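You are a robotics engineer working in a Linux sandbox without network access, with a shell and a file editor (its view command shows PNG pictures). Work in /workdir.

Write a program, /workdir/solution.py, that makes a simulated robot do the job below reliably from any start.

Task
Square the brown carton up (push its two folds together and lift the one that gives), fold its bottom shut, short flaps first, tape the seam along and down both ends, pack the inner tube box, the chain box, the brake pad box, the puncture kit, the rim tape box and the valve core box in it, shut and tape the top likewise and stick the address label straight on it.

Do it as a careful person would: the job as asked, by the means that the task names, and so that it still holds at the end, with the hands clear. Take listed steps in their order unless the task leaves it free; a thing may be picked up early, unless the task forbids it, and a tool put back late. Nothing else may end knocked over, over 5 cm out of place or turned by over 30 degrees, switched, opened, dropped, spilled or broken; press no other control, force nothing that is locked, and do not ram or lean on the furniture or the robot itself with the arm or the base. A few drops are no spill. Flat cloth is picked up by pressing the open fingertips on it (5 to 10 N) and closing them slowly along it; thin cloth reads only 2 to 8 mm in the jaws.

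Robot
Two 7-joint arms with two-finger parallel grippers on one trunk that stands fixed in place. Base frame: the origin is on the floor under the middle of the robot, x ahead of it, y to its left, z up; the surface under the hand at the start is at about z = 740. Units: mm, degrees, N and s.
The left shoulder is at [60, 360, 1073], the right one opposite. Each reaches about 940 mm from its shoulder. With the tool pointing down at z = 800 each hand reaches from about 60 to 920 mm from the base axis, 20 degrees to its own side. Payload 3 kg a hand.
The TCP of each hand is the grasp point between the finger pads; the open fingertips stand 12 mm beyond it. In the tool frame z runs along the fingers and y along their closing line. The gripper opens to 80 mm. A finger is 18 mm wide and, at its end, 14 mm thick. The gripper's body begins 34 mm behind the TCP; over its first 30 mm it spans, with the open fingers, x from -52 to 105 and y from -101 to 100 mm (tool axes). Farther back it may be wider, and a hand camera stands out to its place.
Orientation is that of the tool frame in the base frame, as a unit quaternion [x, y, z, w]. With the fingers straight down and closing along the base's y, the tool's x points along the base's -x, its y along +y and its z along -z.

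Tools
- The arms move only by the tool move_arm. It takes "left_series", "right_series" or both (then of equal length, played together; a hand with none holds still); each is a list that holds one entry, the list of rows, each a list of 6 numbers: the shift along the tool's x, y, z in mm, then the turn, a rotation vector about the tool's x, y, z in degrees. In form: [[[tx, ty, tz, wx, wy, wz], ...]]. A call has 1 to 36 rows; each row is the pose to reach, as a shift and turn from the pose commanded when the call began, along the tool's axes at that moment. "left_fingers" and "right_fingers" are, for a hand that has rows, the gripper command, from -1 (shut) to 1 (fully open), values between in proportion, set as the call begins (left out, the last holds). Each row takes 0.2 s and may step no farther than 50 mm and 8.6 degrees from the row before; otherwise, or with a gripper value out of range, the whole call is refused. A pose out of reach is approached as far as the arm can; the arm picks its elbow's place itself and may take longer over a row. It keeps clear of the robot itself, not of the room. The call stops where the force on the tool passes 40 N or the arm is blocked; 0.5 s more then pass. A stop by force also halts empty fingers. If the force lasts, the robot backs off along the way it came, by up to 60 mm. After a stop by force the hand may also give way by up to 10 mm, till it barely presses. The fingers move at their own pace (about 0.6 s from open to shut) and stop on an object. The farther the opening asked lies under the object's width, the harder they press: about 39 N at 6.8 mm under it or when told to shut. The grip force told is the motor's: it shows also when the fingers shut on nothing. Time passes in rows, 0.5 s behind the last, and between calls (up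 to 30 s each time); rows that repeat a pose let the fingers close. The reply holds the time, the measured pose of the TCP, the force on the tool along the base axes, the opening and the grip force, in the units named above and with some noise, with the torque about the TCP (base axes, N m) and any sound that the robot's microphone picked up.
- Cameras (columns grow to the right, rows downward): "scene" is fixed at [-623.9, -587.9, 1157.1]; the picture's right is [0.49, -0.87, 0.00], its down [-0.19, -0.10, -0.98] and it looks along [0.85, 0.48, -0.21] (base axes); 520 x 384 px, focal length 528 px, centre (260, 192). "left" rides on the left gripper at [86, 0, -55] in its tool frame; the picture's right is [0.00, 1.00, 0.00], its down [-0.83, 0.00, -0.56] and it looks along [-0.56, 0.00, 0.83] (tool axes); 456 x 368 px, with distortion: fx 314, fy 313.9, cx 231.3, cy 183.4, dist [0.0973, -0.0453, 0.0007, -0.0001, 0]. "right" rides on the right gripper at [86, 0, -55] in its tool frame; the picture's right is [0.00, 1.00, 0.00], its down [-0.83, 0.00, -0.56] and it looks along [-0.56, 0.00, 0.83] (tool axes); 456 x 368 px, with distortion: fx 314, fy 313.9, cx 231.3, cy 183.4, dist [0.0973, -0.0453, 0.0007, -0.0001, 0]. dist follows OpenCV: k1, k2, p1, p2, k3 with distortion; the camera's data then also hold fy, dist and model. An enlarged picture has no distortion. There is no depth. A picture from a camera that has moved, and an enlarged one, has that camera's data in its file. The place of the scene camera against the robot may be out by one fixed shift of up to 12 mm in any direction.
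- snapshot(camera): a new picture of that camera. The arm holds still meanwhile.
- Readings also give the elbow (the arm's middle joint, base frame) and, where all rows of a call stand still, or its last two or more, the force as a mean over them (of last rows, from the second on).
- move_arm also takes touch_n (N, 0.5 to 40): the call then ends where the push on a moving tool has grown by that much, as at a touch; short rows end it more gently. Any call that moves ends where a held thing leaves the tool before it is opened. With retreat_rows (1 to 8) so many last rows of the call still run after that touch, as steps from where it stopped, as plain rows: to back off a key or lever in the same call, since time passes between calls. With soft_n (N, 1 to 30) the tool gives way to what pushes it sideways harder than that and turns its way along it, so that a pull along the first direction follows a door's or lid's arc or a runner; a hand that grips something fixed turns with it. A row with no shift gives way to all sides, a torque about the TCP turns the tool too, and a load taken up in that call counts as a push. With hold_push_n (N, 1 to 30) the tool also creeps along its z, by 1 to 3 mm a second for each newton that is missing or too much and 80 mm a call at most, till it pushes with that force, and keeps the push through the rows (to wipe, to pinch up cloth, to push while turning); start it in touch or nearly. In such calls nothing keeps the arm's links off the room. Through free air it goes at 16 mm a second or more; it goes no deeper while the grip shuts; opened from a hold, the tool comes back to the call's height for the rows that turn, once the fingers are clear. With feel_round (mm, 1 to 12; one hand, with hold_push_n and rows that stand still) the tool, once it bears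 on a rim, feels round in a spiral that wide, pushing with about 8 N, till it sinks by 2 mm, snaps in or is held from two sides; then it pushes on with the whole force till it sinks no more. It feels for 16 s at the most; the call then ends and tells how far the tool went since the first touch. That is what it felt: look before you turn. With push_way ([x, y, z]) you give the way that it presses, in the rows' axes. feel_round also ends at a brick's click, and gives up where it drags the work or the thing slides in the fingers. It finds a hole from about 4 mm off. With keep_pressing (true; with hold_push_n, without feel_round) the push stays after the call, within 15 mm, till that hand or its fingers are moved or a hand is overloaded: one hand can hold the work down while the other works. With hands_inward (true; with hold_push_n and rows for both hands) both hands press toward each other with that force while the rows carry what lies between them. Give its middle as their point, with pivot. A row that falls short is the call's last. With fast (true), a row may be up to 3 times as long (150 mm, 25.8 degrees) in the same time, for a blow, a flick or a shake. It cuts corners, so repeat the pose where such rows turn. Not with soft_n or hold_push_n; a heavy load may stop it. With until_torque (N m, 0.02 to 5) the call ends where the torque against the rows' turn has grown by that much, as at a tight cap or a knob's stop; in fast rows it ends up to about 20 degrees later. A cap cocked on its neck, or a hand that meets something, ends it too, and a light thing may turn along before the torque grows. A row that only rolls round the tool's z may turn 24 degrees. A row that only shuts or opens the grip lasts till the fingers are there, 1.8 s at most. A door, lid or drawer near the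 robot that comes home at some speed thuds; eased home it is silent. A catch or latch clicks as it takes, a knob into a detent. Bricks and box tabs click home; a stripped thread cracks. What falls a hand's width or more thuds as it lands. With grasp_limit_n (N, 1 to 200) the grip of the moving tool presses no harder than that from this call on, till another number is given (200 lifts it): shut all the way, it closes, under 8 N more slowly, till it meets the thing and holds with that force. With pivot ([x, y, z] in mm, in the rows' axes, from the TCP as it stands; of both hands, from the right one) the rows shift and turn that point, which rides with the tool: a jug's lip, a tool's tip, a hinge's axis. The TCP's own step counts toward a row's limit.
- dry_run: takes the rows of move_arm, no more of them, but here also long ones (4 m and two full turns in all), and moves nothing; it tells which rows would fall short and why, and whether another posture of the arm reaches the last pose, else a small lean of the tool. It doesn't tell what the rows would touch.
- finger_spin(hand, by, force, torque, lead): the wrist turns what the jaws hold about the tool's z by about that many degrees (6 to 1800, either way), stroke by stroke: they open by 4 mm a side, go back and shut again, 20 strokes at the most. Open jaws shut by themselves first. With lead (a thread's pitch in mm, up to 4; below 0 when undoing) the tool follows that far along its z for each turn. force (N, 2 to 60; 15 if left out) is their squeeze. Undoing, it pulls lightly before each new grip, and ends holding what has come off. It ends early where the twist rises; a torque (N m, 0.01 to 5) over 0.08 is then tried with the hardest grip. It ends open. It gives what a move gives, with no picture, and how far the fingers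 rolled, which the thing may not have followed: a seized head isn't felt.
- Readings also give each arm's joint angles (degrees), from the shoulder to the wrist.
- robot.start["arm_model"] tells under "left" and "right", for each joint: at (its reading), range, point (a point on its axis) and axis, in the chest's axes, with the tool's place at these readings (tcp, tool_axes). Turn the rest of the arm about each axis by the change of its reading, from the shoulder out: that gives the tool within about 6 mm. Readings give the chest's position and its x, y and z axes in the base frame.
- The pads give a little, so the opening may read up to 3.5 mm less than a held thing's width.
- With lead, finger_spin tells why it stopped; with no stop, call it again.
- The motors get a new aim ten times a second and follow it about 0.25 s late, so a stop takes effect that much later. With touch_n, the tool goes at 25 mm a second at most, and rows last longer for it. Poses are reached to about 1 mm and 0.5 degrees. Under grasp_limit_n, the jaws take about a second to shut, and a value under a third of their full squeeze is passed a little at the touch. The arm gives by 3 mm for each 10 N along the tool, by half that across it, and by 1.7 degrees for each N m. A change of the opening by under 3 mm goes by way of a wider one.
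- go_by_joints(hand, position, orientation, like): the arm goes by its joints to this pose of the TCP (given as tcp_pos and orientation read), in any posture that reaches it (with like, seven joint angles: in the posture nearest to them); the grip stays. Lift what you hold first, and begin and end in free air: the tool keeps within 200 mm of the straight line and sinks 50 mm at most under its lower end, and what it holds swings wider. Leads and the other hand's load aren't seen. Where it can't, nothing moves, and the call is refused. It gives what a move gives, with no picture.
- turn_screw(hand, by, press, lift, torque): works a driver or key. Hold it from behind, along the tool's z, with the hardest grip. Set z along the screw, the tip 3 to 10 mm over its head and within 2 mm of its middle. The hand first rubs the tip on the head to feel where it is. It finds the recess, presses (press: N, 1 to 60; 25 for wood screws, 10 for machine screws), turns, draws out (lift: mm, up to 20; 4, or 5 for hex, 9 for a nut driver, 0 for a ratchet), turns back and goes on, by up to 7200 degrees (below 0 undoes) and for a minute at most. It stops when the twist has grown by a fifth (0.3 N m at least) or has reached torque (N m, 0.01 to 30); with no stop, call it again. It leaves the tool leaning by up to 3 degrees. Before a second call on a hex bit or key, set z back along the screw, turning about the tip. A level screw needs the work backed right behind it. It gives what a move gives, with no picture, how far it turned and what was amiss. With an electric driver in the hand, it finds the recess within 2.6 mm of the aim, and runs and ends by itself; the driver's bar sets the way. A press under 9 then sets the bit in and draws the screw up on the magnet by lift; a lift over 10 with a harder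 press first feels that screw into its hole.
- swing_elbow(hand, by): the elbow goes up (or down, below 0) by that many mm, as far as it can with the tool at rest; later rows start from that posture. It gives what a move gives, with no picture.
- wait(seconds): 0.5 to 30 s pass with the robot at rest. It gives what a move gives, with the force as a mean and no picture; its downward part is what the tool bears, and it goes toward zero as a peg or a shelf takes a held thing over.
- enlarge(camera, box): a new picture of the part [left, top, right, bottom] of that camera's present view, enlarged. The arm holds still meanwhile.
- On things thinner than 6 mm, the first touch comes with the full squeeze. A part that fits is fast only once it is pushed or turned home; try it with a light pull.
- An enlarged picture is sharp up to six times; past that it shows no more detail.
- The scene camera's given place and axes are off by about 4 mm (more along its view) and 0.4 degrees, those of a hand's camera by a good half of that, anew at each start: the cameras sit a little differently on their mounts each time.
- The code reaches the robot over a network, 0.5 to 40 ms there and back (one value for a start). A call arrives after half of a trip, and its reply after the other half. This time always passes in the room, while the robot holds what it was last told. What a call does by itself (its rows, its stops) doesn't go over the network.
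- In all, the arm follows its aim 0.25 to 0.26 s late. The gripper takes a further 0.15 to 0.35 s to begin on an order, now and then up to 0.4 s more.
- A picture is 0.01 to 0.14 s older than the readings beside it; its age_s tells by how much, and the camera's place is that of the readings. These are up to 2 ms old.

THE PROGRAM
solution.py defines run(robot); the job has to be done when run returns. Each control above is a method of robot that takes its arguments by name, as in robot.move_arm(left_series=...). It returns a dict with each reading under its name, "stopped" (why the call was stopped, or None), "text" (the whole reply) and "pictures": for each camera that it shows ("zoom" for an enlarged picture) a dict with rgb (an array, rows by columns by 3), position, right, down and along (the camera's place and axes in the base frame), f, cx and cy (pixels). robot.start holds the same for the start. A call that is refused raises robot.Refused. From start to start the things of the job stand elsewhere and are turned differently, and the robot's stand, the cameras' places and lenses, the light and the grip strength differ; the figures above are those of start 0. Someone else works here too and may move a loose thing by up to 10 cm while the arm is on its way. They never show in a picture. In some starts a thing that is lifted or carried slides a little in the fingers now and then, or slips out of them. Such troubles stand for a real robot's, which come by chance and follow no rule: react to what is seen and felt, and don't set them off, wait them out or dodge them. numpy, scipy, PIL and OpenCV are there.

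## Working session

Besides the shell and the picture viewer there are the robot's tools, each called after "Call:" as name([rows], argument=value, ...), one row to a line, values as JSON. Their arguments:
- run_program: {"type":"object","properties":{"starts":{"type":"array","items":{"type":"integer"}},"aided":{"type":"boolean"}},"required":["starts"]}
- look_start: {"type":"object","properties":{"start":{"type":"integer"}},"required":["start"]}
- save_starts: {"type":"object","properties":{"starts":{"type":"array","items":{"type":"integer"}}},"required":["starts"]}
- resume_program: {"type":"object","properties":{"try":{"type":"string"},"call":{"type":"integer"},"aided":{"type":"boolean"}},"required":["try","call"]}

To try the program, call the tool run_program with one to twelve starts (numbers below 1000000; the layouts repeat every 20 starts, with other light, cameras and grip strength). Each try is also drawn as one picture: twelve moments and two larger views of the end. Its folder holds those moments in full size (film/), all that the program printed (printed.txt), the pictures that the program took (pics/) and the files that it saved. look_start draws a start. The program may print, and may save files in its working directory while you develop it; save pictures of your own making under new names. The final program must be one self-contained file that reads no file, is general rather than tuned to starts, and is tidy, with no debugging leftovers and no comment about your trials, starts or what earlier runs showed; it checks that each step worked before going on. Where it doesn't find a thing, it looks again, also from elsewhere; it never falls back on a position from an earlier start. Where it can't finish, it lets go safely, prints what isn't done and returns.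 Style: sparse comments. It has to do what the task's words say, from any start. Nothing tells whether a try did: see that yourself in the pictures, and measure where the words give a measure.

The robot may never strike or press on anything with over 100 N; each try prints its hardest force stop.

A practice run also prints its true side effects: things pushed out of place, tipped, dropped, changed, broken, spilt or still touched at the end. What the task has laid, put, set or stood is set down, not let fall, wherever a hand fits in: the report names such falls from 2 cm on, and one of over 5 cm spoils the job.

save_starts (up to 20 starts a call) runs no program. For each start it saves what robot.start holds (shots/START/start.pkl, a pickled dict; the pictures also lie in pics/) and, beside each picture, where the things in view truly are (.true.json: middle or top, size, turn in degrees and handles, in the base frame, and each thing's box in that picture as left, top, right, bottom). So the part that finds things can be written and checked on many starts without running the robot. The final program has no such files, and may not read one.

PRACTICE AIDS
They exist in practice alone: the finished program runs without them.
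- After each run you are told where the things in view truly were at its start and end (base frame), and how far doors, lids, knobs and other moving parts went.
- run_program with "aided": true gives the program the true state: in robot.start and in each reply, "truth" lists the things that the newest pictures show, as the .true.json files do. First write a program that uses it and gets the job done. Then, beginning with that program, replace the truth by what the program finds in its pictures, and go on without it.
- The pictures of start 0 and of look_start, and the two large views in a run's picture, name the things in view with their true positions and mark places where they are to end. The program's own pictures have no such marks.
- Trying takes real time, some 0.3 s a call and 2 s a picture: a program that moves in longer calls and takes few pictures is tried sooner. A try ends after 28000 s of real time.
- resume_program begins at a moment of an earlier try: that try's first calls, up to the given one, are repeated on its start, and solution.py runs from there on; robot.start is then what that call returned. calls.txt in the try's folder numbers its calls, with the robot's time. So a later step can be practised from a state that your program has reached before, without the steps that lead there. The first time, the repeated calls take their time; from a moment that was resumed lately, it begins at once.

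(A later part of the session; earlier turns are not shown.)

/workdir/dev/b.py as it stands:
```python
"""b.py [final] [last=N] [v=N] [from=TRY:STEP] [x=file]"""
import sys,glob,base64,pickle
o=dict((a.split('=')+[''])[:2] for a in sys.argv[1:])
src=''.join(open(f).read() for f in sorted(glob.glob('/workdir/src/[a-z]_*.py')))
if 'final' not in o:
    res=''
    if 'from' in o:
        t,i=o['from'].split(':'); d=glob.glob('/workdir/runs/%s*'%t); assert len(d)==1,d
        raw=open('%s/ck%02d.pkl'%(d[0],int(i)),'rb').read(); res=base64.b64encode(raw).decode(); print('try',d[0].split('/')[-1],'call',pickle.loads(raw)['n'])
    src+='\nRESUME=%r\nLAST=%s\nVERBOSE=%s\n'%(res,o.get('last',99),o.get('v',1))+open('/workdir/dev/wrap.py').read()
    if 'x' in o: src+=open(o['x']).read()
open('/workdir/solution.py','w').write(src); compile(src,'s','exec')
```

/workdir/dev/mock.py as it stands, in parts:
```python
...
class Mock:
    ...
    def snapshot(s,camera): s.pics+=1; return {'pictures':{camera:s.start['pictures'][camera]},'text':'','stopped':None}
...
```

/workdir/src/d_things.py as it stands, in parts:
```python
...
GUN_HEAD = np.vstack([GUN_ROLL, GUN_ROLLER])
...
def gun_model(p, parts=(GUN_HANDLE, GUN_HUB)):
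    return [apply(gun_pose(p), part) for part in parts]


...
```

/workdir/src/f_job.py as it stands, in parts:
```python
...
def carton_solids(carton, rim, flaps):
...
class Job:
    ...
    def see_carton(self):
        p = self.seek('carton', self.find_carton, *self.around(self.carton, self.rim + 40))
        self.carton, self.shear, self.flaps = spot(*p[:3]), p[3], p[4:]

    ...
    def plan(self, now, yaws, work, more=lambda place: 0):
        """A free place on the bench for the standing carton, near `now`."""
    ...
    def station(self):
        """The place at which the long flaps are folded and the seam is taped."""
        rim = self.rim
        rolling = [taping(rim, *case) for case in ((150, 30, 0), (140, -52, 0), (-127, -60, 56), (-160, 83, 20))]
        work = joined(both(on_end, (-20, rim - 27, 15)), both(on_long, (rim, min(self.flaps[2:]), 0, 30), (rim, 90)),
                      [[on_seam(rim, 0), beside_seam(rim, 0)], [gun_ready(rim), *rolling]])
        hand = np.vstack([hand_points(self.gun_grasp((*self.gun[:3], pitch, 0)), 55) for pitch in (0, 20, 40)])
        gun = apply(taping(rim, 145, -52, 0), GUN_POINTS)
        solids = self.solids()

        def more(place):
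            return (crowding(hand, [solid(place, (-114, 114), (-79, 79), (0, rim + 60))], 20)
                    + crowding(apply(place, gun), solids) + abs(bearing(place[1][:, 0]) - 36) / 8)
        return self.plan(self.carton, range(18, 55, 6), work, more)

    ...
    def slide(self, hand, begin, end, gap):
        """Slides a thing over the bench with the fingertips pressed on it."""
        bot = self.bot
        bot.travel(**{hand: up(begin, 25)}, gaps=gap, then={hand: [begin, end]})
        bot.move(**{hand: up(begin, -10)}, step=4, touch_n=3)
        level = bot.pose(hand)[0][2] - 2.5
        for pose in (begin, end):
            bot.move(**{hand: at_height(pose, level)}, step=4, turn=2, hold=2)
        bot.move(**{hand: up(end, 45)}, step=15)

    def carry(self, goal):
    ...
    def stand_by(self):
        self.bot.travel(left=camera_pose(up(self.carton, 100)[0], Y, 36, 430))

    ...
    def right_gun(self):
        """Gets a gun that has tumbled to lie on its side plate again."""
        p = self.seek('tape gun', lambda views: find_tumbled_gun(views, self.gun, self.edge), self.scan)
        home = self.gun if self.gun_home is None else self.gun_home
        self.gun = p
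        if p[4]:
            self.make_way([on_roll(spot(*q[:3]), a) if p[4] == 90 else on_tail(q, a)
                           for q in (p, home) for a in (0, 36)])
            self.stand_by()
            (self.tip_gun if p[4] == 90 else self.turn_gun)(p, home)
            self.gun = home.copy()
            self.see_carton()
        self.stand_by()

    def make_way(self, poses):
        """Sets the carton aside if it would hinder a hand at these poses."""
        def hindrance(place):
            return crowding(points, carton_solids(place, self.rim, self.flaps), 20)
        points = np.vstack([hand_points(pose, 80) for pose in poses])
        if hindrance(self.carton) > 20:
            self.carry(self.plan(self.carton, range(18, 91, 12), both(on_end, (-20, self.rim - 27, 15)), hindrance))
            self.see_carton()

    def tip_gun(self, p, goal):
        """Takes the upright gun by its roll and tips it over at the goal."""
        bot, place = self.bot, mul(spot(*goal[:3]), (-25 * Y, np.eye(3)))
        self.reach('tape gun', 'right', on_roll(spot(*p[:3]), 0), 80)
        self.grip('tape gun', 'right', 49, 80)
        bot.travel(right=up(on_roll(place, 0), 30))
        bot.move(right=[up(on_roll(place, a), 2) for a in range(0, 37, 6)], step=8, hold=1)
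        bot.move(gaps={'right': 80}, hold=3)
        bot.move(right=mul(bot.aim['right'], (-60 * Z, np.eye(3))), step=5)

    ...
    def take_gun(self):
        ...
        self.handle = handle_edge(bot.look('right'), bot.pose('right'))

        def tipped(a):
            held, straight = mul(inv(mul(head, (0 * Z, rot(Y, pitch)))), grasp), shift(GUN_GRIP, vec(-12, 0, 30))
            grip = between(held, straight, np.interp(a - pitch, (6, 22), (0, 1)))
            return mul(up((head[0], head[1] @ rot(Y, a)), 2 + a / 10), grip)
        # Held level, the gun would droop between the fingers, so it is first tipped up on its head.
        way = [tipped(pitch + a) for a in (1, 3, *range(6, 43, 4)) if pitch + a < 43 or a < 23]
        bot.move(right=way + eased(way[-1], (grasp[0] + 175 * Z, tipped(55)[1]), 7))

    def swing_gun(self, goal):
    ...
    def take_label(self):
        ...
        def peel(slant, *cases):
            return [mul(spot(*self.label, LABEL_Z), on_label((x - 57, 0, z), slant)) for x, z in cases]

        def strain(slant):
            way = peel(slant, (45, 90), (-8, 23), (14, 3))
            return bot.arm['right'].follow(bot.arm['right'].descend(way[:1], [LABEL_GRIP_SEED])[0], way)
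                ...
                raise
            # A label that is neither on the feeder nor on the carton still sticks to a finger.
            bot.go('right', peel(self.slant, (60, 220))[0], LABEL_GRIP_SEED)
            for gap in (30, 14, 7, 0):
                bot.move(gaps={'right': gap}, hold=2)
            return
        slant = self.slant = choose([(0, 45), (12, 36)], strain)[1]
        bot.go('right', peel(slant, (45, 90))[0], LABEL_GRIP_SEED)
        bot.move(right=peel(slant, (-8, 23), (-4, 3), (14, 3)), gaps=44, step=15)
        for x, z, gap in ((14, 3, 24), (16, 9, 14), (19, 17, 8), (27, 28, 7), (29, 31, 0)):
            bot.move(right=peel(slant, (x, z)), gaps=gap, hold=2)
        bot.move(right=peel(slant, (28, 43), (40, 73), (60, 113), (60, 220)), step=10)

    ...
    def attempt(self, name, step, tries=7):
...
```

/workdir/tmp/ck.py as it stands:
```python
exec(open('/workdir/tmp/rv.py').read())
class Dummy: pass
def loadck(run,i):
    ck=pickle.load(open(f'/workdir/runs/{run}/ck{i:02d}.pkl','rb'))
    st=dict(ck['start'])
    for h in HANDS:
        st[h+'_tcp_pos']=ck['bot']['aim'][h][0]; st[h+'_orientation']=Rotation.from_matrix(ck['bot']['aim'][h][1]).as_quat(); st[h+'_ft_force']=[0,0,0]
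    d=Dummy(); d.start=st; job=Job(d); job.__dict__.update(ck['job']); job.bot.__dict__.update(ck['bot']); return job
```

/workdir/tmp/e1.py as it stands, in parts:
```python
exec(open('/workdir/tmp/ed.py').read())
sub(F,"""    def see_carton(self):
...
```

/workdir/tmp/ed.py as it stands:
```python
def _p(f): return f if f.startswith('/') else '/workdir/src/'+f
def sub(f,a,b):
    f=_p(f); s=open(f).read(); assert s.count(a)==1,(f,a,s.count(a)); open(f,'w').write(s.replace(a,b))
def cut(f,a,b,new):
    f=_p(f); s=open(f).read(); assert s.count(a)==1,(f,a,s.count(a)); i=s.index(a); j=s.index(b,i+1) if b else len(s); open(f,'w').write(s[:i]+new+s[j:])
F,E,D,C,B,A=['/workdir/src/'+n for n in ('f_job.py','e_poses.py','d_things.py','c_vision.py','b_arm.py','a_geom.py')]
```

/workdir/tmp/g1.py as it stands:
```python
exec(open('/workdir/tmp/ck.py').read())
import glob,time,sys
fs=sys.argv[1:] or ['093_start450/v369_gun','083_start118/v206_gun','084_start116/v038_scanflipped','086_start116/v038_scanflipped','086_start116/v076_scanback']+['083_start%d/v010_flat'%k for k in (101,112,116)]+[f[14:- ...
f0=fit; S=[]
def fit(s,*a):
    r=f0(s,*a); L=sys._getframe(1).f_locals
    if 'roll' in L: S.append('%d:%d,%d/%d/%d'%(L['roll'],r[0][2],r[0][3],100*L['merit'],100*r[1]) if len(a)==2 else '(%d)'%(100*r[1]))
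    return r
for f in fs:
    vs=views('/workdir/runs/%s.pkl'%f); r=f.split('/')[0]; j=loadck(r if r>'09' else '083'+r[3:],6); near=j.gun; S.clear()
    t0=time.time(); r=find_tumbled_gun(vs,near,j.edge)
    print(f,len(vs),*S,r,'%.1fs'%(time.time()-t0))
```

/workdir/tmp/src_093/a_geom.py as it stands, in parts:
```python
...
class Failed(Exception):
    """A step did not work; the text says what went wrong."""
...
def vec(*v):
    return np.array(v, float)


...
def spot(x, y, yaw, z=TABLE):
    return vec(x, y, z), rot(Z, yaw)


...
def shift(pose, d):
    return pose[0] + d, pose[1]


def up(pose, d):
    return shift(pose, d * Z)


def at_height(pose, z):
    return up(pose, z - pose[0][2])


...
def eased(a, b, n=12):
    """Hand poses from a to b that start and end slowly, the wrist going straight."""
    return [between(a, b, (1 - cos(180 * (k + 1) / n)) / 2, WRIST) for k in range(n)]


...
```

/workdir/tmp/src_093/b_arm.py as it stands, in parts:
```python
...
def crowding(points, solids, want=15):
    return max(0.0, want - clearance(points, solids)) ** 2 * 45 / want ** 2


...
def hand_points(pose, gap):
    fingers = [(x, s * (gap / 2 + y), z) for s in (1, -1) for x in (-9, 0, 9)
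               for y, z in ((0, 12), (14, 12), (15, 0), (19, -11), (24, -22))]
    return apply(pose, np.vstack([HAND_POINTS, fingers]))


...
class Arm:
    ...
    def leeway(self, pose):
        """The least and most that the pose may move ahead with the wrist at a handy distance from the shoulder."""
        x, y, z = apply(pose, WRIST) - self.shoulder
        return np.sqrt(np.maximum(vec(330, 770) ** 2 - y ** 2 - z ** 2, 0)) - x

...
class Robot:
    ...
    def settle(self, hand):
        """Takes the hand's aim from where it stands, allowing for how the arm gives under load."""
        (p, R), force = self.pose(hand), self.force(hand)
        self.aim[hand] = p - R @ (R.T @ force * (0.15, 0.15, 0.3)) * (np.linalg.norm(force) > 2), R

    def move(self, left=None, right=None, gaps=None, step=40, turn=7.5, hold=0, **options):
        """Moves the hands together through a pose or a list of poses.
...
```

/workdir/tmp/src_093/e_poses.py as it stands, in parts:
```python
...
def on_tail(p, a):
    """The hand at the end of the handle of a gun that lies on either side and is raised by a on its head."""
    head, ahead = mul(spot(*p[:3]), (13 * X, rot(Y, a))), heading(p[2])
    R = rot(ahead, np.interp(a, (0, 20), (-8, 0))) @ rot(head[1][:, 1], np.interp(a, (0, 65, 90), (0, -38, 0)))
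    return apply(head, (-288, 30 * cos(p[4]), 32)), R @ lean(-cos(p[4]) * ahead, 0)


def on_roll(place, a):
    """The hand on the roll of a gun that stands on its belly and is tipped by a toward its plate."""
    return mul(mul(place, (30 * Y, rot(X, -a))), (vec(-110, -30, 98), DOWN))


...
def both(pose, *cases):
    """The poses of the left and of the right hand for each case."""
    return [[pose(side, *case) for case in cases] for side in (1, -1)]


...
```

```bash
cd /workdir; for s in 422 412; do awk '/DROP/{f=1} f' runs/095_start$s/log.txt | grep -v "^  R \|choose\|^       \|^$" | grep "find_gun\|stopped\|PRINT\|plan\|find_carton" | sed 's/ l \[[^r]*r \[/ r [/' | cut -c1-170 | head -32; echo; done; for s in 400 421 403 404 407 410; do echo $s; grep -m1 find_gun runs/095_start$s/log.txt;  awk '/DROP/{f=1} f' runs/095_start$s/log.txt | grep "find_gun\|plan\|find_carton" | head -5|cut -c1-80; done; python3 - <<'E'
import cv2,numpy as np,glob
o=[]
for s in (410,412):
    fs=[f for f in sorted(glob.glob('/workdir/runs/095_start%d/v*gun.png'%s)) if cv2.imread(f).shape[1]>2000]
    im=cv2.imread(fs[0]); o.append(np.hstack([im[:,456*k:456*k+456] for k in (1,3,4)]))
cv2.imwrite('/workdir/tmp/m.png',np.vstack(o))
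E
```

```text
PRINT DROP in tape 13 of 19 [ 480. -319.  747.]
PRINT tape the bottom: (right hand): the held thing left the tool
  92 find_carton  [446.8 165.2  13.6  -5.1  92.8  90.2  53.9  48.9]  0.6s
  98 find_gun  [ 557.  -349.6   -0.2    0.     0. ]  0.1s
  101 find_gun  [ 557.  -350.    -0.2    0.     0. ]  0.1s
  plan [446. 154.  24.] cost 2.2 0.6s
  113 find_carton  [448.6 153.2  24.2  -2.1  92.8  90.   56.9  48.2]  0.5s
  119 find_gun  [ 557.1 -349.5   -0.2    0.     0. ]  0.2s
  121 find_gun  [ 557.  -349.6   -0.2    0.     0. ]  0.1s
    126 move 206s r [ 451 -292  806] F[-0.4  0.2  2.2] g60 [9, 11, 1, 156, 0, 13, 10] stopped in row 8 (right hand): the force on the tool passed its limit at 40 N (the r
    128 move 208s r [ 454 -291  806] F[-0.6  0.6  0.5] g60 [9, 11, 0, 155, 0, 14, 10] stopped in row 2 (right hand): the force on the tool passed its limit at 40 N (the r
PRINT tape the bottom: stopped in row 2 (right hand): the force on the tool passed its limit at 40 N (the readings are from after the stop); the commanded pose is now the
  133 find_carton  [448.5 153.6  24.5  -2.7  92.8  90.   57.7  48.3]  0.3s
  139 find_gun  [ 559.8 -348.7   -0.2    0.     0. ]  0.1s
  141 find_gun  [ 560.  -349.4   -0.2    0.     0. ]  0.2s
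  plan [446. 154.  24.] cost 2.2 0.8s
  143 find_gun  [ 559.2 -349.    -0.3    0.     0. ]  0.1s
  145 find_gun  [ 559.1 -349.3   -0.2    0.     0. ]  0.1s
    150 move 237s r [ 455 -292  806] F[ 0.   0.  -0.8] g60 [9, 11, 0, 155, 0, 14, 10] stopped in row 8 (right hand): the force on the tool changed by as much as was asked
    152 move 239s r [ 456 -289  806] F[0.1 0.3 1.1] g60 [10, 11, 0, 155, 0, 14, 10] stopped in row 3 (right hand): the force on the tool passed its limit at 40 N (the rea
PRINT tape the bottom: stopped in row 3 (right hand): the force on the tool passed its limit at 40 N (the readings are from after the stop); the commanded pose is now the
  157 find_carton  [448.7 154.1  24.5  -2.5  92.8  90.   58.3  48.3]  0.4s
  163 find_gun  [ 561.3 -345.9   -0.1    0.     0. ]  0.1s
  165 find_gun  [ 561.  -346.3   -0.1    0.     0. ]  0.2s
  plan [446. 154.  24.] cost 2.2 0.6s
  168 find_gun  [ 561.  -346.5   -0.1    0.     0. ]  0.1s
  170 find_gun  [ 560.9 -346.3   -0.1    0.     0. ]  0.2s
    173 move 265s r [ 456 -289  806] F[-0.9 -0.3  0.3] g60 [46, 14, -30, 154, 26, 16, -9] stopped in row 8 (right hand): the force on the tool passed its limit at 40 N (t
    175 move 269s r [ 484 -253  806] F[-0.7 -0.7  0.6] g60 [48, 17, -28, 148, 26, 19, -4] stopped in row 13 (right hand): the force on the tool passed its limit at 40 N (
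PRINT tape the bottom: stopped in row 13 (right hand): the force on the tool passed its limit at 40 N (the readings are from after the stop); the commanded pose is now th
  181 find_carton  [448.9 153.9  24.2  -1.7  92.8  90.   58.   48.5]  0.4s
  187 find_gun  [ 587.4 -313.3   -0.1    0.     0. ]  0.6s

PRINT DROP in put_gun_back 11 of 24 [ 343. -262.  904.]
PRINT tape the bottom: (right hand): the held thing left the tool
  168 find_carton  [580.8  -5.6  -0.6   0.1  90.   90.   82.   96. ]  0.7s
  175 find_carton  [580.9  -5.1  -0.6  -0.2  90.   90.   80.  101.9]  0.3s
  182 find_gun  None  0.6s
  184 find_gun  None  0.5s
  195 find_gun  None  2.2s
PRINT put the tape gun back: the right hand fell short of a pose
  221 find_carton  [580.8  -5.2  -0.6   0.6  90.   90.   81.4 103.1]  0.2s
    228 move 382s r [ 360  -67 1024] F[-0.4 -0.2 -0.3] g50 [-88, -58, 151, 128, -84, 149, -42] stopped in row 8 (right hand): the arm was blocked (hand on something outsi
PRINT put the tape gun back: stopped in row 8 (right hand): the arm was blocked (hand on something outside); the commanded pose is now the measured one
    229 move 382s r [ 359  -67 1024] F[ 0.7 -1.1  0.1] g50 [-88, -58, 151, 128, -83, 149, -41] stopped in row 2 (right hand): the arm was blocked (hand on something outsi
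PRINT put the tape gun back: stopped in row 2 (right hand): the arm was blocked (hand on something outside); the commanded pose is now the measured one
    230 move 383s r [ 359  -67 1024] F[ 0.3 -0.3 -1.1] g50 [-87, -58, 151, 128, -83, 149, -41] stopped in row 2 (right hand): the arm was blocked (hand on something outsi

400
  11 find_gun  [ 631.8 -249.6   -2.5    0.     0. ]  0.7s
  95 find_carton  [534.5  63.7  20.8   4.5  91.6  90.4  49.6  45.6]  0.4s
  99 find_gun  None  0.6s
  101 find_gun  None  0.8s
  112 find_gun  None  4.2s
  plan [534.  88.  90.] cost 0.2 0.1s
421
  10 find_gun  [ 687.2 -369.6    1.8    0.     0. ]  0.4s
  167 find_carton  [534.6 -24.8  25.4   2.1  90.3  90.   86.3  87. ]  0.3s
  173 find_carton  [534.9 -24.8  25.4   2.1  90.4  90.   85.6  86.6]  0.3s
  177 find_gun  [ 445.9 -311.6  174.7    0.     0. ]  0.8s
  181 find_gun  [ 616.1 -477.7  -28.9    0.     0. ]  0.1s
  185 find_gun  [ 608.1 -479.1  -29.3    0.     0. ]  0.1s
403
  11 find_gun  [ 715.9 -206.8   -9.8    0.     0. ]  0.4s
  168 find_carton  [496.5 101.7  27.1   3.3  90.   90.   82.7  83.1]  0.4s
  174 find_carton  [496.3 101.6  26.8   3.   89.8  90.   82.1  82.6]  0.3s
  179 find_gun  None  0.8s
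  181 find_gun  None  0.5s
  192 find_gun  None  3.0s
404
  11 find_gun  [ 624.6 -162.9    4.6    0.     0. ]  0.4s
  92 find_carton  [471.  108.1  31.    1.1  92.3  88.8  45.9  48.7]  0.4s
  96 find_gun  [ 591.4 -186.5   11.7    0.     0. ]  0.2s
  99 find_gun  [ 593.1 -187.2   11.8    0.     0. ]  0.2s
  plan [446. 132.  30.] cost 2.0 0.9s
  110 find_carton  [446.8 131.8  30.7   1.4  92.3  88.8  46.7  48. ]  0.3s
407
  10 find_gun  [ 692.9 -355.1    0.1    0.     0. ]  0.7s
  91 find_carton  [495.8 115.1  22.9  -0.3  92.4  89.   47.1  44. ]  0.3s
  95 find_gun  [ 698.6 -370.2   13.6    0.     0. ]  0.1s
  98 find_gun  [ 701.6 -370.7   13.8    0.     0. ]  0.1s
  plan [496. 110.  24.] cost 1.6 0.7s
  101 find_gun  [ 701.6 -371.1   13.7    0.     0. ]  0.1s
410
  11 find_gun  [ 701.8 -304.9   -9.7    0.     0. ]  0.4s
  194 find_carton  [502.1 157.1  53.    0.3  89.   89.1  44.6  44.6]  0.5s
  198 find_gun  None  0.7s
  200 find_gun  None  0.7s
  210 find_gun  None  2.5s
  226 find_carton  [501.2 157.   52.8   0.7  89.4  83.4  42.5  44.2]  0.3s
```

View /workdir/tmp/m.png

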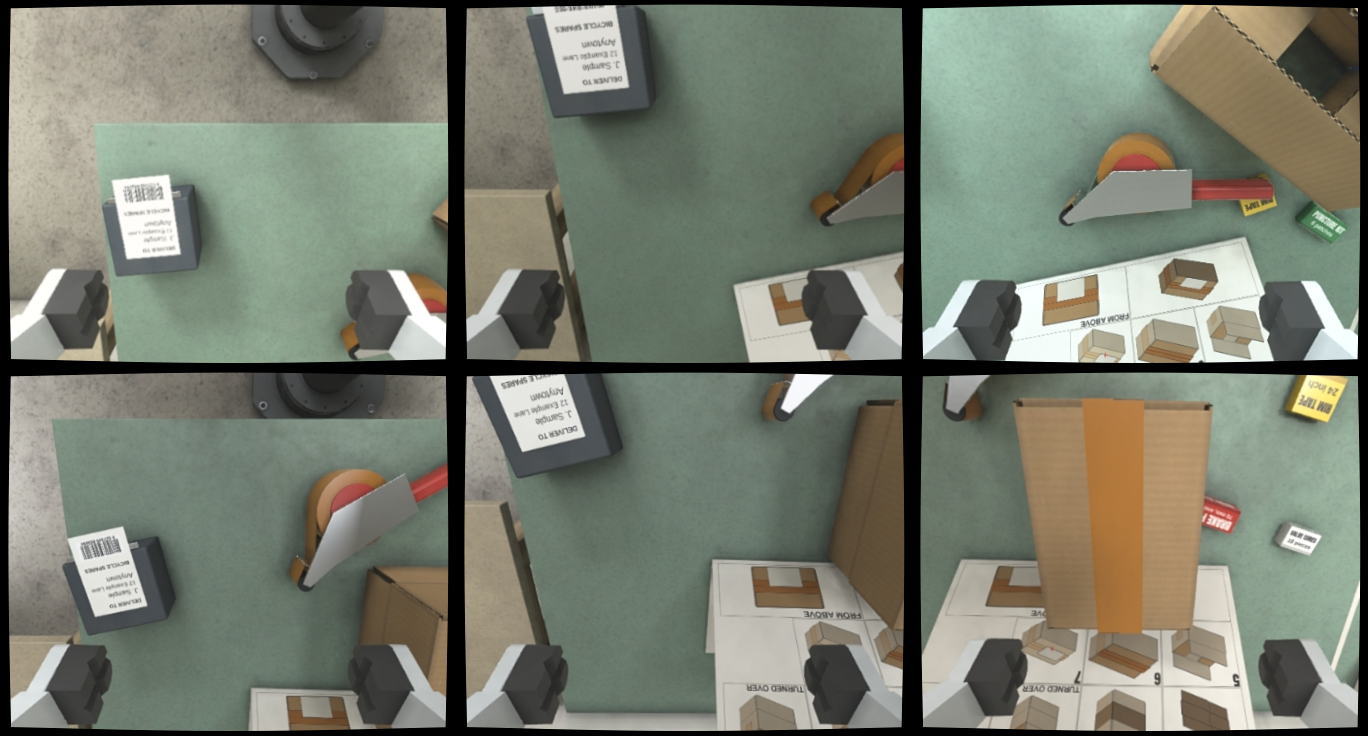

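```bash
cd /workdir; for s in 400 422 403 404 407 412; do awk '/DROP/{exit} {print}' runs/095_start$s/log.txt | grep find_carton | tail -2 | cut -c1-70 | tr '\n' ' '; echo $s; done; awk '$1+0>=196 && $1+0<=229' runs/095_start412/log.txt | sed 's/ l \[[^r]*r \[/ r [/' | cut -c1-120; awk '$1+0>=83 && $1+0<=91' runs/095_start422/log.txt | cut -c1-120; python3 tmp/g1.py 095_start410/v210_gun 095_start412/v195_gun
```

```text
  65 find_carton  [535.   65.4  19.6   2.3  91.6  90.4   0.5   0.2]  0   73 find_carton  [534.2  64.2  21.    5.3  91.6  90.4  49.2  44.9]  1 400
  62 find_carton  [444.5 156.5  13.1  -6.3  92.8  90.2   3.8   0.8]  0   70 find_carton  [446.3 165.3  13.7  -5.2  92.8  90.2  55.   48.5]  0 422
  82 find_carton  [494.4 101.7  25.3   2.6  90.1  88.2  44.1  44.6]  0   97 find_carton  [495.9  99.4  24.9   1.7  90.1  88.2  42.2  46.2]  0 403
  62 find_carton  [468.5 113.   31.4   1.4  92.3  89.2   4.8   2.9]  0   71 find_carton  [471.1 107.8  30.8   1.   92.3  89.2  46.1  49.1]  0 404
  62 find_carton  [495.9 115.1  23.3  -0.7  92.4  89.1   2.9  -1.7]  0   70 find_carton  [495.7 114.9  22.8  -0.3  92.4  89.1  46.9  43.9]  0 407
  84 find_carton  [557.2 -68.4  17.9  -0.4  91.3  90.7  45.1  46.4]  0   101 find_carton  [556.9 -69.9  18.1  -0.4  91.3  90.7  45.4  47.5]   412
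    196 move 315s r [ 382 -301 1140] F[0.1 0.3 0.2] g80 [8, -28, 1, 134, 3, 94, 8] 
    199 move 317s r [ 548 -299 1121] F[ 0.5  0.5 -0.1] g80  
    200 go_b 318s l [ 548  329 1121] F[ 0.2  0.8 -0.2] g80 [4, -6, 0, 117, 0, 79, 3] 
    203 move 321s l [ 550   20 1121] F[ 0.  -0.4 -0.9] g80 [19, 12, 15, 95, 2, 81, 34] 
    205 move 323s l [ 381   20 1140] F[-0.4 -0.8  0.4] g80  
    207 move 328s l [ 582  158 1135] F[-1.   0.6 -0.2] g80 [15, 0, 6, 110, 2, 70, -71] 
    208 move 332s r [ 313   31 1038] F[ 0.1 -0.4  0.5] g50 [36, -8, 19, 131, 7, 64, -66] 
    209 move 334s r [315  30 817] F[-0.5  0.   1.1] g50  
    210 move 335s r [314  30 816] F[-0.3 -0.2  0.2] g50  
    211 move 337s r [314  30 770] F[-0.2  0.2 -0.6] g50  
    212 move 339s r [314  30 771] F[0.2 1.5 0.6] g22 T[14  8 -2]  
    213 move 347s r [ 383 -103 1117] F[-0.7  0.  -4.4] g22 T[ 7 20  0] [48, -26, -8, 138, -4, 68, -76] 
    214 move 350s r [ 450 -308 1114] F[-0.9 -0.1 -4.1] g22 T[ 7 11  3] [13, -29, -5, 141, -2, 68, 10] 
    215 move 358s r [ 379 -303  938] F[ 0.1  0.3 -1.4] g22 T[  8 -19 -13] [-40, -79, 78, 174, 90, 63, -37] 
    215 TEXT right hand out of reach, approached as far as the arm can: row 28 (row 28: joint 4 at its end (1 is at the 
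    216 move 359s r [ 377 -304  946] F[-1.2  1.  -1.5] g22 T[ 5 15 -9]  
    216 TEXT right hand out of reach, approached as far as the arm can: row 1 (row 1: joint 4 at its end (1 is at the sh
    217 move 360s l [ 582  160 1155] F[0.4 0.6 0.2] g80  
    218 move 363s r [ 582 -170 1146] F[-0.1  0.2  0.5] g80 [-79, -41, 78, 107, 42, 85, -99] 
    219 go_b 367s r [ 581 -170 1145] F[0.3 0.7 0.3] g80 [13, -2, 6, 110, 2, 71, -71] 
  221 find_carton  [580.8  -5.2  -0.6   0.6  90.   90.   81.4 103.1]  0.2s
    222 move 368s l [ 581  160 1136] F[-0.3  0.3  0.1] g80  
    223 move 368s l [ 581  159 1135] F[-0.5 -0.3  0.4] g80  
    224 move 374s r [ 379  -75 1206] F[-0.2  1.   0.1] g50 [29, 13, 30, 150, -139, 157, -74] 
    225 move 375s r [ 361  -66 1224] F[-0.4  0.5 -0.1] g50  
    226 move 376s r [ 362  -65 1254] F[0.3 0.2 0.8] g50  
    227 go_b 380s r [ 362  -66 1255] F[-0.2  0.1  0.1] g50 [-61, -14, 116, 151, -139, 150, -80] 
    228 move 382s r [ 360  -67 1024] F[-0.4 -0.2 -0.3] g50 [-88, -58, 151, 128, -84, 149, -42] stopped in row 8 (right h
    229 move 382s r [ 359  -67 1024] F[ 0.7 -1.1  0.1] g50 [-88, -58, 151, 128, -83, 149, -41] stopped in row 2 (right h
    83 move 144s r [ 490 -272  894] F[ 0.3  0.2 -4.3] g22 T[ 8 16  7] [-13, 18, 23, 123, 0, 75, 12] 
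    84 move 145s r [ 439 -272  936] F[-0.2 -0.2  0.1] g80  
    85 move 146s r [ 439 -272  936] F[0.3 0.  0. ] g80  
    86 move 148s r [ 453 -271 1061] F[ 0.8  0.  -0.1] g80  
    87 move 149s l [ 446  330 1154] F[-0.8  0.8 -0.4] g80  
    88 move 152s l [ 445  331 1144] F[ 0.2 -0.3  0. ] g80 [28, -34, -20, 138, -9, 74, -77] r [ 445    1 1144] F[1.1 0.5 
    89 go_b 154s l [ 446  331 1144] F[0.3 0.  0.8] g80 [4, -31, -1, 138, 2, 73, -87] 
    90 go_b 156s r [ 446    0 1144] F[-0.4 -0.3 -0.2] g80 [42, -7, 1, 116, 2, 70, -48] 
095_start410/v210_gun 6 0:-87,3/43/25 90:-86,-1/40/22 180:-89,2/46/51 (44) None 1.6s
095_start412/v195_gun 6 0:-60,-5/65/38 0:-60,-5/61/37 90:-60,-5/70/41 (68) 90:-60,-5/68/39 180:-61,-2/89/75 (94) 180:-61,-2/84/75 (93) [ 469.7 -197.7  -61.9   -2.2  180. ] 1.6s
```

```bash
cd /workdir; python3 - <<'E'
exec(open('/workdir/tmp/ed.py').read())
cut(F,"        self.gun = p\n        if p[4]:","    def tip_gun(",'''        if p[4]:
            self.make_way(p, home)
            self.stand_by()
            (self.tip_gun if p[4] == 90 else self.turn_gun)(p, home)
            self.see_carton()
        self.gun = home.copy() if p[4] else p
        self.stand_by()

    def make_way(self, p, goal):
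        """Sets the carton aside if it would hinder the hand that rights the gun."""
        def hindrance(place):
            return crowding(points, carton_solids(place, self.rim, self.flaps), 20)
        poses = [on_roll(spot(*q[:3]), a) if p[4] == 90 else on_tail(q, a) for q in (p, goal) for a in (0, 36)]
        points = np.vstack([*gun_model(p, [GUN_HEAD]), *(hand_points(pose, 80) for pose in poses)])
        if hindrance(self.carton) > 25:
            self.carry(self.plan(self.carton, range(18, 91, 12), both(on_end, (-20, self.rim - 27, 15)), hindrance))
            self.see_carton()

''')
sub(F,"""        bot.move(right=way + eased(way[-1], (grasp[0] + 175 * Z, tipped(55)[1]), 7))
""","""        hanging = up(tipped(55), 35)
        bot.move(right=way + eased(way[-1], shift(hanging, min(0, bot.arm['right'].leeway(hanging)[1]) * X), 7))
""")
sub(F,"for pitch in (0, 20, 40)])","for pitch in (0, 25, 50)])")
sub(F,"""        bot.move(**{hand: up(begin, -10)}, step=4, touch_n=3)
        level = bot.pose(hand)[0][2] - 2.5
        for pose in (begin, end):
            bot.move(**{hand: at_height(pose, level)}, step=4, turn=2, hold=2)
        bot.move(**{hand: up(end, 45)}, step=15)
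""","""        bot.move(**{hand: up(begin, -10)}, step=2, touch_n=2.5)
        for pose, hold in ((begin, 8), (end, 2)):
            bot.move(**{hand: at_height(pose, bot.aim[hand][0][2])}, step=4, turn=2, hold=hold, hold_push_n=8)
            bot.settle(hand)
        bot.move(**{hand: up(end, 45)}, step=15)
""")
sub(F,"""        bot.move(right=peel(slant, (-8, 23), (-4, 3), (14, 3)), gaps=44, step=15)
        for x, z, gap in ((14, 3, 24), (16, 9, 14), (19, 17, 8), (27, 28, 7), (29, 31, 0)):
            bot.move(right=peel(slant, (x, z)), gaps=gap, hold=2)
""","""        bot.move(right=peel(slant, (-8, 23), (-4, 3), (14, 3)), gaps=44, step=15)
        if not any(pinch(slant, further) for further in (0, 3, -3, 6)):
            raise Failed('the label does not lie flat between the fingers')
""")
sub(F,"""        def strain(slant):
            way = peel(""","""        def pinch(slant, further):
            for x, z, gap in ((14, 3, 24), (16, 9, 14), (19, 17, 8), (27, 28, 7), (29, 31, 0)):
                bot.move(right=peel(slant, (x + further, z)), gaps=gap, hold=2)
            if bot.gap('right') < 4:
                return True
            bot.move(gaps={'right': 30}, hold=2)
            bot.move(right=peel(slant, (19, 17), (14, 3)), step=4)
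            return False

        def strain(slant):
            way = peel(""")
E
python3 dev/b.py; python3 tmp/g1.py $(for s in 406 408 409 425; do for f in runs/095_start$s/v*gun.pkl; do [ $(stat -c %s $f) -gt 2000000 ] && echo ${f:5:-4} && break; done; done)
cat > tmp/xl.py <<'E'
def experiment(job,px):
    bot=job.bot; mv=bot.move; ims=[]
    def mv2(*a,**k):
        mv(*a,**k)
        if sys._getframe(1).f_code.co_name=='pinch':
            c=px.start['pictures']['scene'] if 'scene' in px.start.get('pictures',{}) else None
            ims.append(px.snapshot(camera='right')['pictures']['right']['rgb'][130:,80:380,::-1].copy())
    if PICS: bot.move=mv2
    try:
        job.attempt('stick',job.stick_label,2); job.attempt('rub',job.rub_label,2)
    finally:
        if ims:
            ims+=[ims[0]*0]*(-len(ims)%5); cv2.imwrite('pinch.png',np.vstack([np.hstack(ims[i:i+5]) for i in range(0,len(ims),5)]))
PICS=1
E
python3 dev/b.py from=093_start422:20 x=tmp/xl.py
```

```text
095_start406/v109_gun 6 180:-69,-2/38/20 None 1.4s
095_start408/v109_gun 6 None 1.3s
095_start409/v184_gun 6 90:-18,-3/33/33 180:-17,0/39/23 None 1.3s
095_start425/v197_gun 6 None 1.2s
try 093_start422 call 410
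```

Call:
resume_program(try="093_start422", call=410)

```text
start 422: the program ran to its end; ended at 781 s after 42 calls; force stops 0; side effects: none; picture: runs/096_start422/film.png
truly, at the start (base frame, mm): brown carton middle [423.0, 100.0, 742.0], turned -90.0 degrees; inner tube box middle [420.0, 412.0, 761.0], turned 117.0 degrees; brown carton inside top [378.0, 100.0, 818.0], turned -90.0 degrees; chain box middle [314.0, 415.0, 754.0], turned 84.0 degrees; brake pad box middle [600.0, 31.0, 755.0], turned -131.0 degrees; puncture kit middle [638.0, 167.0, 751.0], turned -103.0 degrees; rim tape box middle [671.0, 353.0, 752.0], turned 76.0 degrees; valve core box middle [512.0, 381.0, 752.0], turned -127.0 degrees; address label middle [423.0, -410.0, 815.0], turned -90.0 degrees; brown carton back top flap middle [512.0, -50.0, 751.0], turned to 0.0 degrees (shut 90.0, open 0.0); brown carton back wall middle [423.0, -50.0, 751.0], turned to 178.0 degrees (shut 90.0, open 0.0); brown carton back bottom flap middle [334.0, -50.0, 751.0], turned to 0.0 degrees (shut 90.0, open 0.0); red tape gun middle [452.0, -255.0, 769.0], turned 0.0 degrees; brown carton front top flap middle [512.0, 100.0, 742.0], turned to 0.0 degrees (shut 90.0, open 0.0); brown carton left top flap middle [508.0, 135.0, 748.0], turned to 0.0 degrees (shut 90.0, open 0.0); brown carton left wall middle [423.0, 135.0, 748.0], turned to 2.0 degrees (shut 90.0, open 0.0)
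truly, at the end (base frame, mm): brown carton middle [491.0, 40.0, 792.0], turned -162.0 degrees; address label middle [481.0, 85.0, 845.0], turned -70.0 degrees; brown carton front top flap middle [479.0, 76.0, 843.0], turned to 90.2 degrees (shut 90.0, open 0.0); brown carton back top flap middle [456.0, 150.0, 843.0], turned to 90.1 degrees (shut 90.0, open 0.0); brown carton right top flap middle [398.0, 90.0, 839.0], turned to 89.9 degrees (shut 90.0, open 0.0); brown carton left top flap middle [538.0, 136.0, 839.0], turned to 89.9 degrees (shut 90.0, open 0.0); brown carton back wall middle [445.0, 186.0, 792.0], turned to 89.8 degrees (shut 90.0, open 0.0); brown carton right wall middle [361.0, 79.0, 792.0], turned to 90.2 degrees (shut 90.0, open 0.0); brown carton left wall middle [574.0, 147.0, 792.0], turned to 90.2 degrees (shut 90.0, open 0.0); brown carton back bottom flap middle [456.0, 150.0, 742.0], turned to 90.0 degrees (shut 90.0, open 0.0); red tape gun middle [454.0, -267.0, 769.0], turned -3.0 degrees; sprocket spacer middle [553.0, 505.0, 755.0], turned -90.0 degrees; leaflet middle [787.0, 25.0, 873.0], turned -90.0 degrees; sprocket spacer middle [628.0, 505.0, 755.0], turned -90.0 degrees
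truly, parts that move: brown carton back top flap turns from 90 (shut) to 0 (open) degrees: 0 at the start, -112.9 to 90.3 on the way, 90.1 at the end; brown carton back wall turns from 90 (shut) to 0 (open) degrees: 178 at the start, 46.5 to 178 on the way, 89.8 at the end; brown carton back bottom flap turns from 90 (shut) to 0 (open) degrees: 0 at the start, 0 to 90.1 on the way, 90 at the end; brown carton front top flap turns from 90 (shut) to 0 (open) degrees: 0 at the start, -125.7 to 90.6 on the way, 90.2 at the end; brown carton left top flap turns from 90 (shut) to 0 (open) degrees: 0 at the start, -126.8 to 131 on the way, 89.9 at the end; brown carton left wall turns from 90 (shut) to 0 (open) degrees: 2 at the start, 2 to 133.5 on the way, 90.2 at the end; brown carton left bottom flap turns from 90 (shut) to 0 (open) degrees: 0 at the start, 0 to 168.2 on the way, 89.7 at the end; brown carton front bottom flap turns from 90 (shut) to 0 (open) degrees: 0 at the start, 0 to 90.3 on the way, 90 at the end
```

```bash
cd /workdir; cut -c1-80 runs/096_start422/log.txt | head -24; sed -i 's/PICS=1/PICS=0/' tmp/xl.py; python3 dev/b.py from=093_start422:20 x=tmp/xl.py
```

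```text
    411 move 712s r [ 387 -413  983] F[ 1.2 -0.2 -0.2] g80 [16, -29, -25, 157, -
  412 find_label  [ 421.7 -412.1   -0.1]  0.0s
  choose (np.float64(3.8726173647145945), 45)
    413 go_b 715s r [ 405 -421  912] F[0.3 0.7 0.6] g80 [-32, -8, 0, 162, 74, 60
    414 move 717s r [ 373 -419  825] F[-0.4 -0.9  0.4] g44 [-32, 8, -2, 161, 81,
    415 move 719s r [ 372 -419  825] F[0.4 0.  0.3] g24 T[-3 -2  2]  
    417 move 720s r [ 376 -419  830] F[ 0.5  0.2 -0.2] g14  
    419 move 722s r [ 377 -419  839] F[-2.8  0.6  1.5] g8  
    421 move 723s r [ 386 -419  850] F[0.1 0.2 0.2] g8  
    423 move 724s r [ 388 -419  853] F[-0.8 -0.1 -0.5] g0  
    425 move 729s r [ 420 -421 1042] F[ 0.  -0.9 -0.7] g0 [-34, -28, 1, 159, 63,
    426 move 732s l [456 269 985] F[ 0.5 -0.7  0.2] g10 [25, -20, -26, 159, 65, 
    427 move 733s l [456 269 951] F[0.3 0.1 0.1] g10  
    428 move 738s r [488  78 952] F[-0.6 -0.1  1.2] g0 [-1, 20, 47, 125, 110, 18
    429 move 742s r [449  66 884] F[ 1.9  1.2 -0.7] g0 [2, 25, 44, 128, 118, 18,
    430 move 744s l [504 114 875] F[-0.6  0.3  0. ] g10  
    431 move 746s l [505 115 860] F[-2.4  1.6 15.7] g11  
    432 move 748s r [449  66 884] F[ 0.5 -0.6 -0.8] g27  
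    433 move 751s r [448   3 886] F[-0.4  0.  -0.1] g27 [-5, 17, 44, 137, 112, 2
    434 move 753s l [505 114 919] F[-0.6 -0.1 -0.1] g10  r [ 448    2 1034] F[ 0
    435 move 758s l [ 469  281 1086] F[-0.5 -0.3 -0.6] g80 [17, -24, -7, 141, -1
    436 go_b 760s r [ 467  -50 1086] F[-0.2  0.1 -0.2] g80 [36, -7, 1, 125, 2, 6
  438 find_label  None  0.1s
    439 move 762s l [ 550  289 1126] F[ 0.6 -0.1  0.1] g80  r [ 384  -60 1125] F
try 093_start422 call 410
```

View /workdir/runs/096_start422/pinch.png

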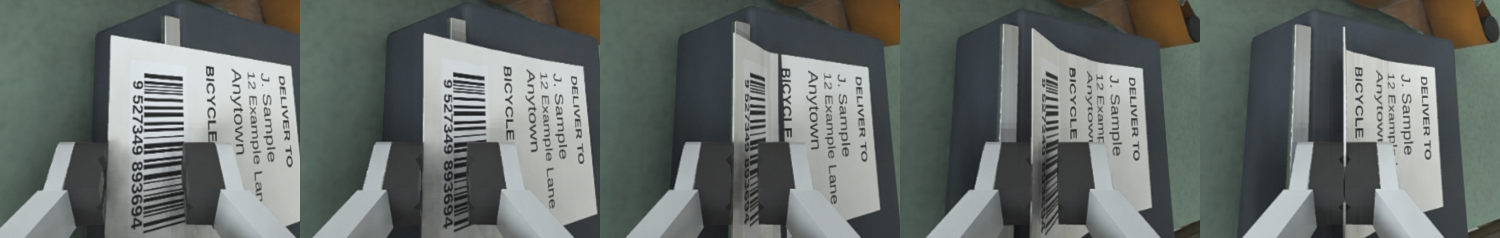

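```bash
cd /workdir; tail -n +24 runs/096_start422/log.txt | cut -c1-80 | head -5; cat > tmp/xl.py <<'E'
def experiment(job,px):
    bot=job.bot; mv=bot.move; ims=[]; n=[0]
    def mv2(*a,**k):
        mv(*a,**k)
        if sys._getframe(1).f_code.co_name=='pinch':
            n[0]+=1
            if n[0]>=5: ims.append(px.snapshot(camera='right')['pictures']['right']['rgb'][130:,80:380,::-1].copy())
            if n[0]==5 and FORCE: bot.reply['right_finger_gap']+=9
    bot.move=mv2
    sk=job.seek
    def sk2(what,*a):
        r=sk(what,*a)
        return vec(422.2+DX,-411.9,-0.1) if n[0]==0 else r
    job.seek=sk2
    try:
        job.attempt('stick',job.stick_label,2); job.attempt('rub',job.rub_label,2)
    finally:
        if ims:
            ims+=[ims[0]*0]*(-len(ims)%4); cv2.imwrite('pinch.png',np.vstack([np.hstack(ims[i:i+4]) for i in range(0,len(ims),4)]))
FORCE=1; DX=0
E
python3 dev/b.py from=093_start422:20 x=tmp/xl.py
```

```text
    439 move 762s l [ 550  289 1126] F[ 0.6 -0.1  0.1] g80  r [ 384  -60 1125] F
  441 find_label  [482.5  82.2  19.8]  0.1s
    442 move 766s l [518  94 956] F[ 0.5 -0.6 -0.4] g10 [29, 6, 1, 130, 0, 44, -
    443 move 768s l [519  93 896] F[ 0.3 -0.1  1. ] g10  r [ 432 -398 1081] F[-0
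    444 move 770s l [519  94 858] F[-1.5  0.1 10. ] g10  
try 093_start422 call 410
```

Call:
resume_program(try="093_start422", call=410)

```text
start 422: the program ran to its end; ended at 789 s after 52 calls; force stops 0; side effects: none; picture: runs/097_start422/film.png
truly, at the start (base frame, mm): brown carton middle [423.0, 100.0, 742.0], turned -90.0 degrees; inner tube box middle [420.0, 412.0, 761.0], turned 117.0 degrees; brown carton inside top [378.0, 100.0, 818.0], turned -90.0 degrees; chain box middle [314.0, 415.0, 754.0], turned 84.0 degrees; brake pad box middle [600.0, 31.0, 755.0], turned -131.0 degrees; puncture kit middle [638.0, 167.0, 751.0], turned -103.0 degrees; rim tape box middle [671.0, 353.0, 752.0], turned 76.0 degrees; valve core box middle [512.0, 381.0, 752.0], turned -127.0 degrees; address label middle [423.0, -410.0, 815.0], turned -90.0 degrees; brown carton back top flap middle [512.0, -50.0, 751.0], turned to 0.0 degrees (shut 90.0, open 0.0); brown carton back wall middle [423.0, -50.0, 751.0], turned to 178.0 degrees (shut 90.0, open 0.0); brown carton back bottom flap middle [334.0, -50.0, 751.0], turned to 0.0 degrees (shut 90.0, open 0.0); red tape gun middle [452.0, -255.0, 769.0], turned 0.0 degrees; brown carton front top flap middle [512.0, 100.0, 742.0], turned to 0.0 degrees (shut 90.0, open 0.0); brown carton left top flap middle [508.0, 135.0, 748.0], turned to 0.0 degrees (shut 90.0, open 0.0); brown carton left wall middle [423.0, 135.0, 748.0], turned to 2.0 degrees (shut 90.0, open 0.0)
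truly, at the end (base frame, mm): brown carton middle [491.0, 40.0, 792.0], turned -162.0 degrees; address label middle [484.0, 86.0, 845.0], turned -71.0 degrees; brown carton front top flap middle [480.0, 76.0, 843.0], turned to 90.2 degrees (shut 90.0, open 0.0); brown carton back top flap middle [457.0, 150.0, 843.0], turned to 90.1 degrees (shut 90.0, open 0.0); brown carton right top flap middle [398.0, 90.0, 839.0], turned to 89.9 degrees (shut 90.0, open 0.0); brown carton left top flap middle [538.0, 136.0, 839.0], turned to 89.9 degrees (shut 90.0, open 0.0); brown carton back wall middle [445.0, 186.0, 792.0], turned to 89.8 degrees (shut 90.0, open 0.0); brown carton right wall middle [362.0, 79.0, 792.0], turned to 90.2 degrees (shut 90.0, open 0.0); brown carton left wall middle [574.0, 148.0, 792.0], turned to 90.2 degrees (shut 90.0, open 0.0); brown carton back bottom flap middle [457.0, 150.0, 742.0], turned to 90.0 degrees (shut 90.0, open 0.0); red tape gun middle [454.0, -267.0, 769.0], turned -3.0 degrees; sprocket spacer middle [553.0, 505.0, 755.0], turned -90.0 degrees; leaflet middle [787.0, 25.0, 873.0], turned -90.0 degrees; sprocket spacer middle [628.0, 505.0, 755.0], turned -90.0 degrees
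truly, parts that move: brown carton back top flap turns from 90 (shut) to 0 (open) degrees: 0 at the start, 0 to 90.3 on the way, 90.1 at the end; brown carton back wall turns from 90 (shut) to 0 (open) degrees: 178 at the start, 89.8 to 178 on the way, 89.8 at the end; brown carton back bottom flap turns from 90 (shut) to 0 (open) degrees: 0 at the start, 0 to 90 on the way, 90 at the end; brown carton front top flap turns from 90 (shut) to 0 (open) degrees: 0 at the start, 0 to 90.2 on the way, 90.2 at the end; brown carton left top flap turns from 90 (shut) to 0 (open) degrees: 0 at the start, 0 to 90 on the way, 89.9 at the end; brown carton left wall turns from 90 (shut) to 0 (open) degrees: 2 at the start, 2 to 90.2 on the way, 90.2 at the end; brown carton right top flap turns from 90 (shut) to 0 (open) degrees: 90 at the start, 89.9 to 90 on the way, 89.9 at the end; brown carton right wall turns from 90 (shut) to 0 (open) degrees: 90.2 at the start, 90.2 to 90.2 on the way, 90.2 at the end
```

```bash
cd /workdir; cut -c1-80 runs/097_start422/log.txt | head -40; python3 - <<'E'
import cv2,numpy as np,glob
a=cv2.imread('/workdir/runs/097_start422/pinch.png'); b=cv2.imread('/workdir/runs/096_start422/v438_label.png')
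cv2.imwrite('/workdir/tmp/m.png',np.vstack([a,np.pad(b,((0,0),(0,a.shape[1]-b.shape[1]),(0,0)))]))
E
```

```text
    411 move 712s r [ 388 -413  983] F[0.2 0.7 0.5] g80 [16, -28, -25, 157, -14,
  412 find_label  [ 421.9 -412.2    0. ]  0.0s
  choose (np.float64(3.8258655522159057), 45)
    413 go_b 715s r [ 405 -420  912] F[ 0.1 -0.3 -0.4] g80 [-34, -8, 2, 162, 74,
    414 move 717s r [ 374 -419  824] F[-0.2  0.4  0.4] g44 [-34, 8, 0, 161, 81, 
    415 move 719s r [ 374 -419  825] F[0.8 0.2 0.4] g24 T[0 2 0]  
    416 move 720s r [ 376 -420  830] F[ 0.  -0.1 -0.2] g14  
    417 move 721s r [ 379 -420  839] F[ 0.  -0.3 -0.4] g7  
    418 move 723s r [ 387 -419  850] F[-0.2 -1.1  0.4] g8  
    419 move 724s r [ 389 -419  853] F[0.4 0.  0.5] g0  
    421 move 726s r [ 389 -419  853] F[-0.1 -0.3 -0.7] g30  
    423 move 728s r [ 374 -420  825] F[ 0.3  0.3 -0.5] g30  
    425 move 729s r [ 377 -420  825] F[ 0.3  0.7 -0.3] g24 T[ 0  1 -3]  
    427 move 730s r [ 379 -421  830] F[ 0.5 -0.9 -0.8] g14  
    429 move 731s r [ 382 -420  838] F[-0.6 -0.3  0.1] g9  
    431 move 732s r [ 390 -421  849] F[-0.3 -0.2 -0.1] g9  
    433 move 734s r [ 392 -420  852] F[-1.1  0.4 -0.6] g0  
    435 move 738s r [ 421 -421 1041] F[ 0.6 -0.4 -0.6] g0 [-35, -28, 2, 159, 63,
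    436 move 742s l [457 270 985] F[-1.  -0.6 -0.8] g10 [25, -20, -26, 158, 65, 
    437 move 742s l [458 270 950] F[-0.5  1.   0.9] g10  
    438 move 748s r [486  78 952] F[-0.7  0.3  0.2] g0 [1, 19, 46, 125, 111, 19,
    439 move 752s r [449  66 885] F[ 1.4 -1.8 -0.7] g0 [2, 25, 44, 128, 118, 18,
    440 move 754s l [505 113 874] F[-1.  -0.3  0.2] g10  
    441 move 756s l [505 114 860] F[-0.4 -0.7 12.3] g10  
    442 move 757s r [448  66 884] F[-0.2  0.5 -0.5] g26  
    443 move 761s r [448   3 885] F[-0.1 -0.8  0. ] g26 [-5, 17, 44, 137, 112, 2
    444 move 762s l [505 114 919] F[-0.1  0.2 -0.4] g10  r [ 448    3 1034] F[-0
    445 move 768s l [ 468  282 1087] F[-0.5 -0.1  0.5] g80 [17, -24, -7, 141, -1
    446 go_b 770s r [ 468  -50 1086] F[0.7 0.6 0.1] g80 [35, -7, 2, 125, 2, 61, 
  448 find_label  None  0.1s
    449 move 772s l [ 549  292 1127] F[ 1.1 -0.1  0.3] g80  r [ 384  -61 1128] F
  451 find_label  [486.3  82.9  18.5]  0.1s
    452 move 775s l [521  93 956] F[-0.2 -0.6  0. ] g9 [29, 6, 1, 129, 0, 45, -4
    453 move 776s l [519  93 895] F[ 0.4 -0.2 -0.7] g9  r [ 430 -399 1080] F[-0.
    454 move 778s l [522  92 857] F[-3.7  2.9 11.7] g10  
    455 move 779s l [521  92 869] F[-0.5  1.2  0. ] g9  
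    456 move 781s l [487  81 857] F[-3.3  2.5 11.2] g10  
    457 move 782s l [486  81 868] F[-0.3  1.  -0.2] g9  
    458 move 784s l [453  70 857] F[-5.4  5.5 12.7] g10  
    459 move 785s l [453  70 869] F[-0.6 -0.4 -0.5] g9  
```

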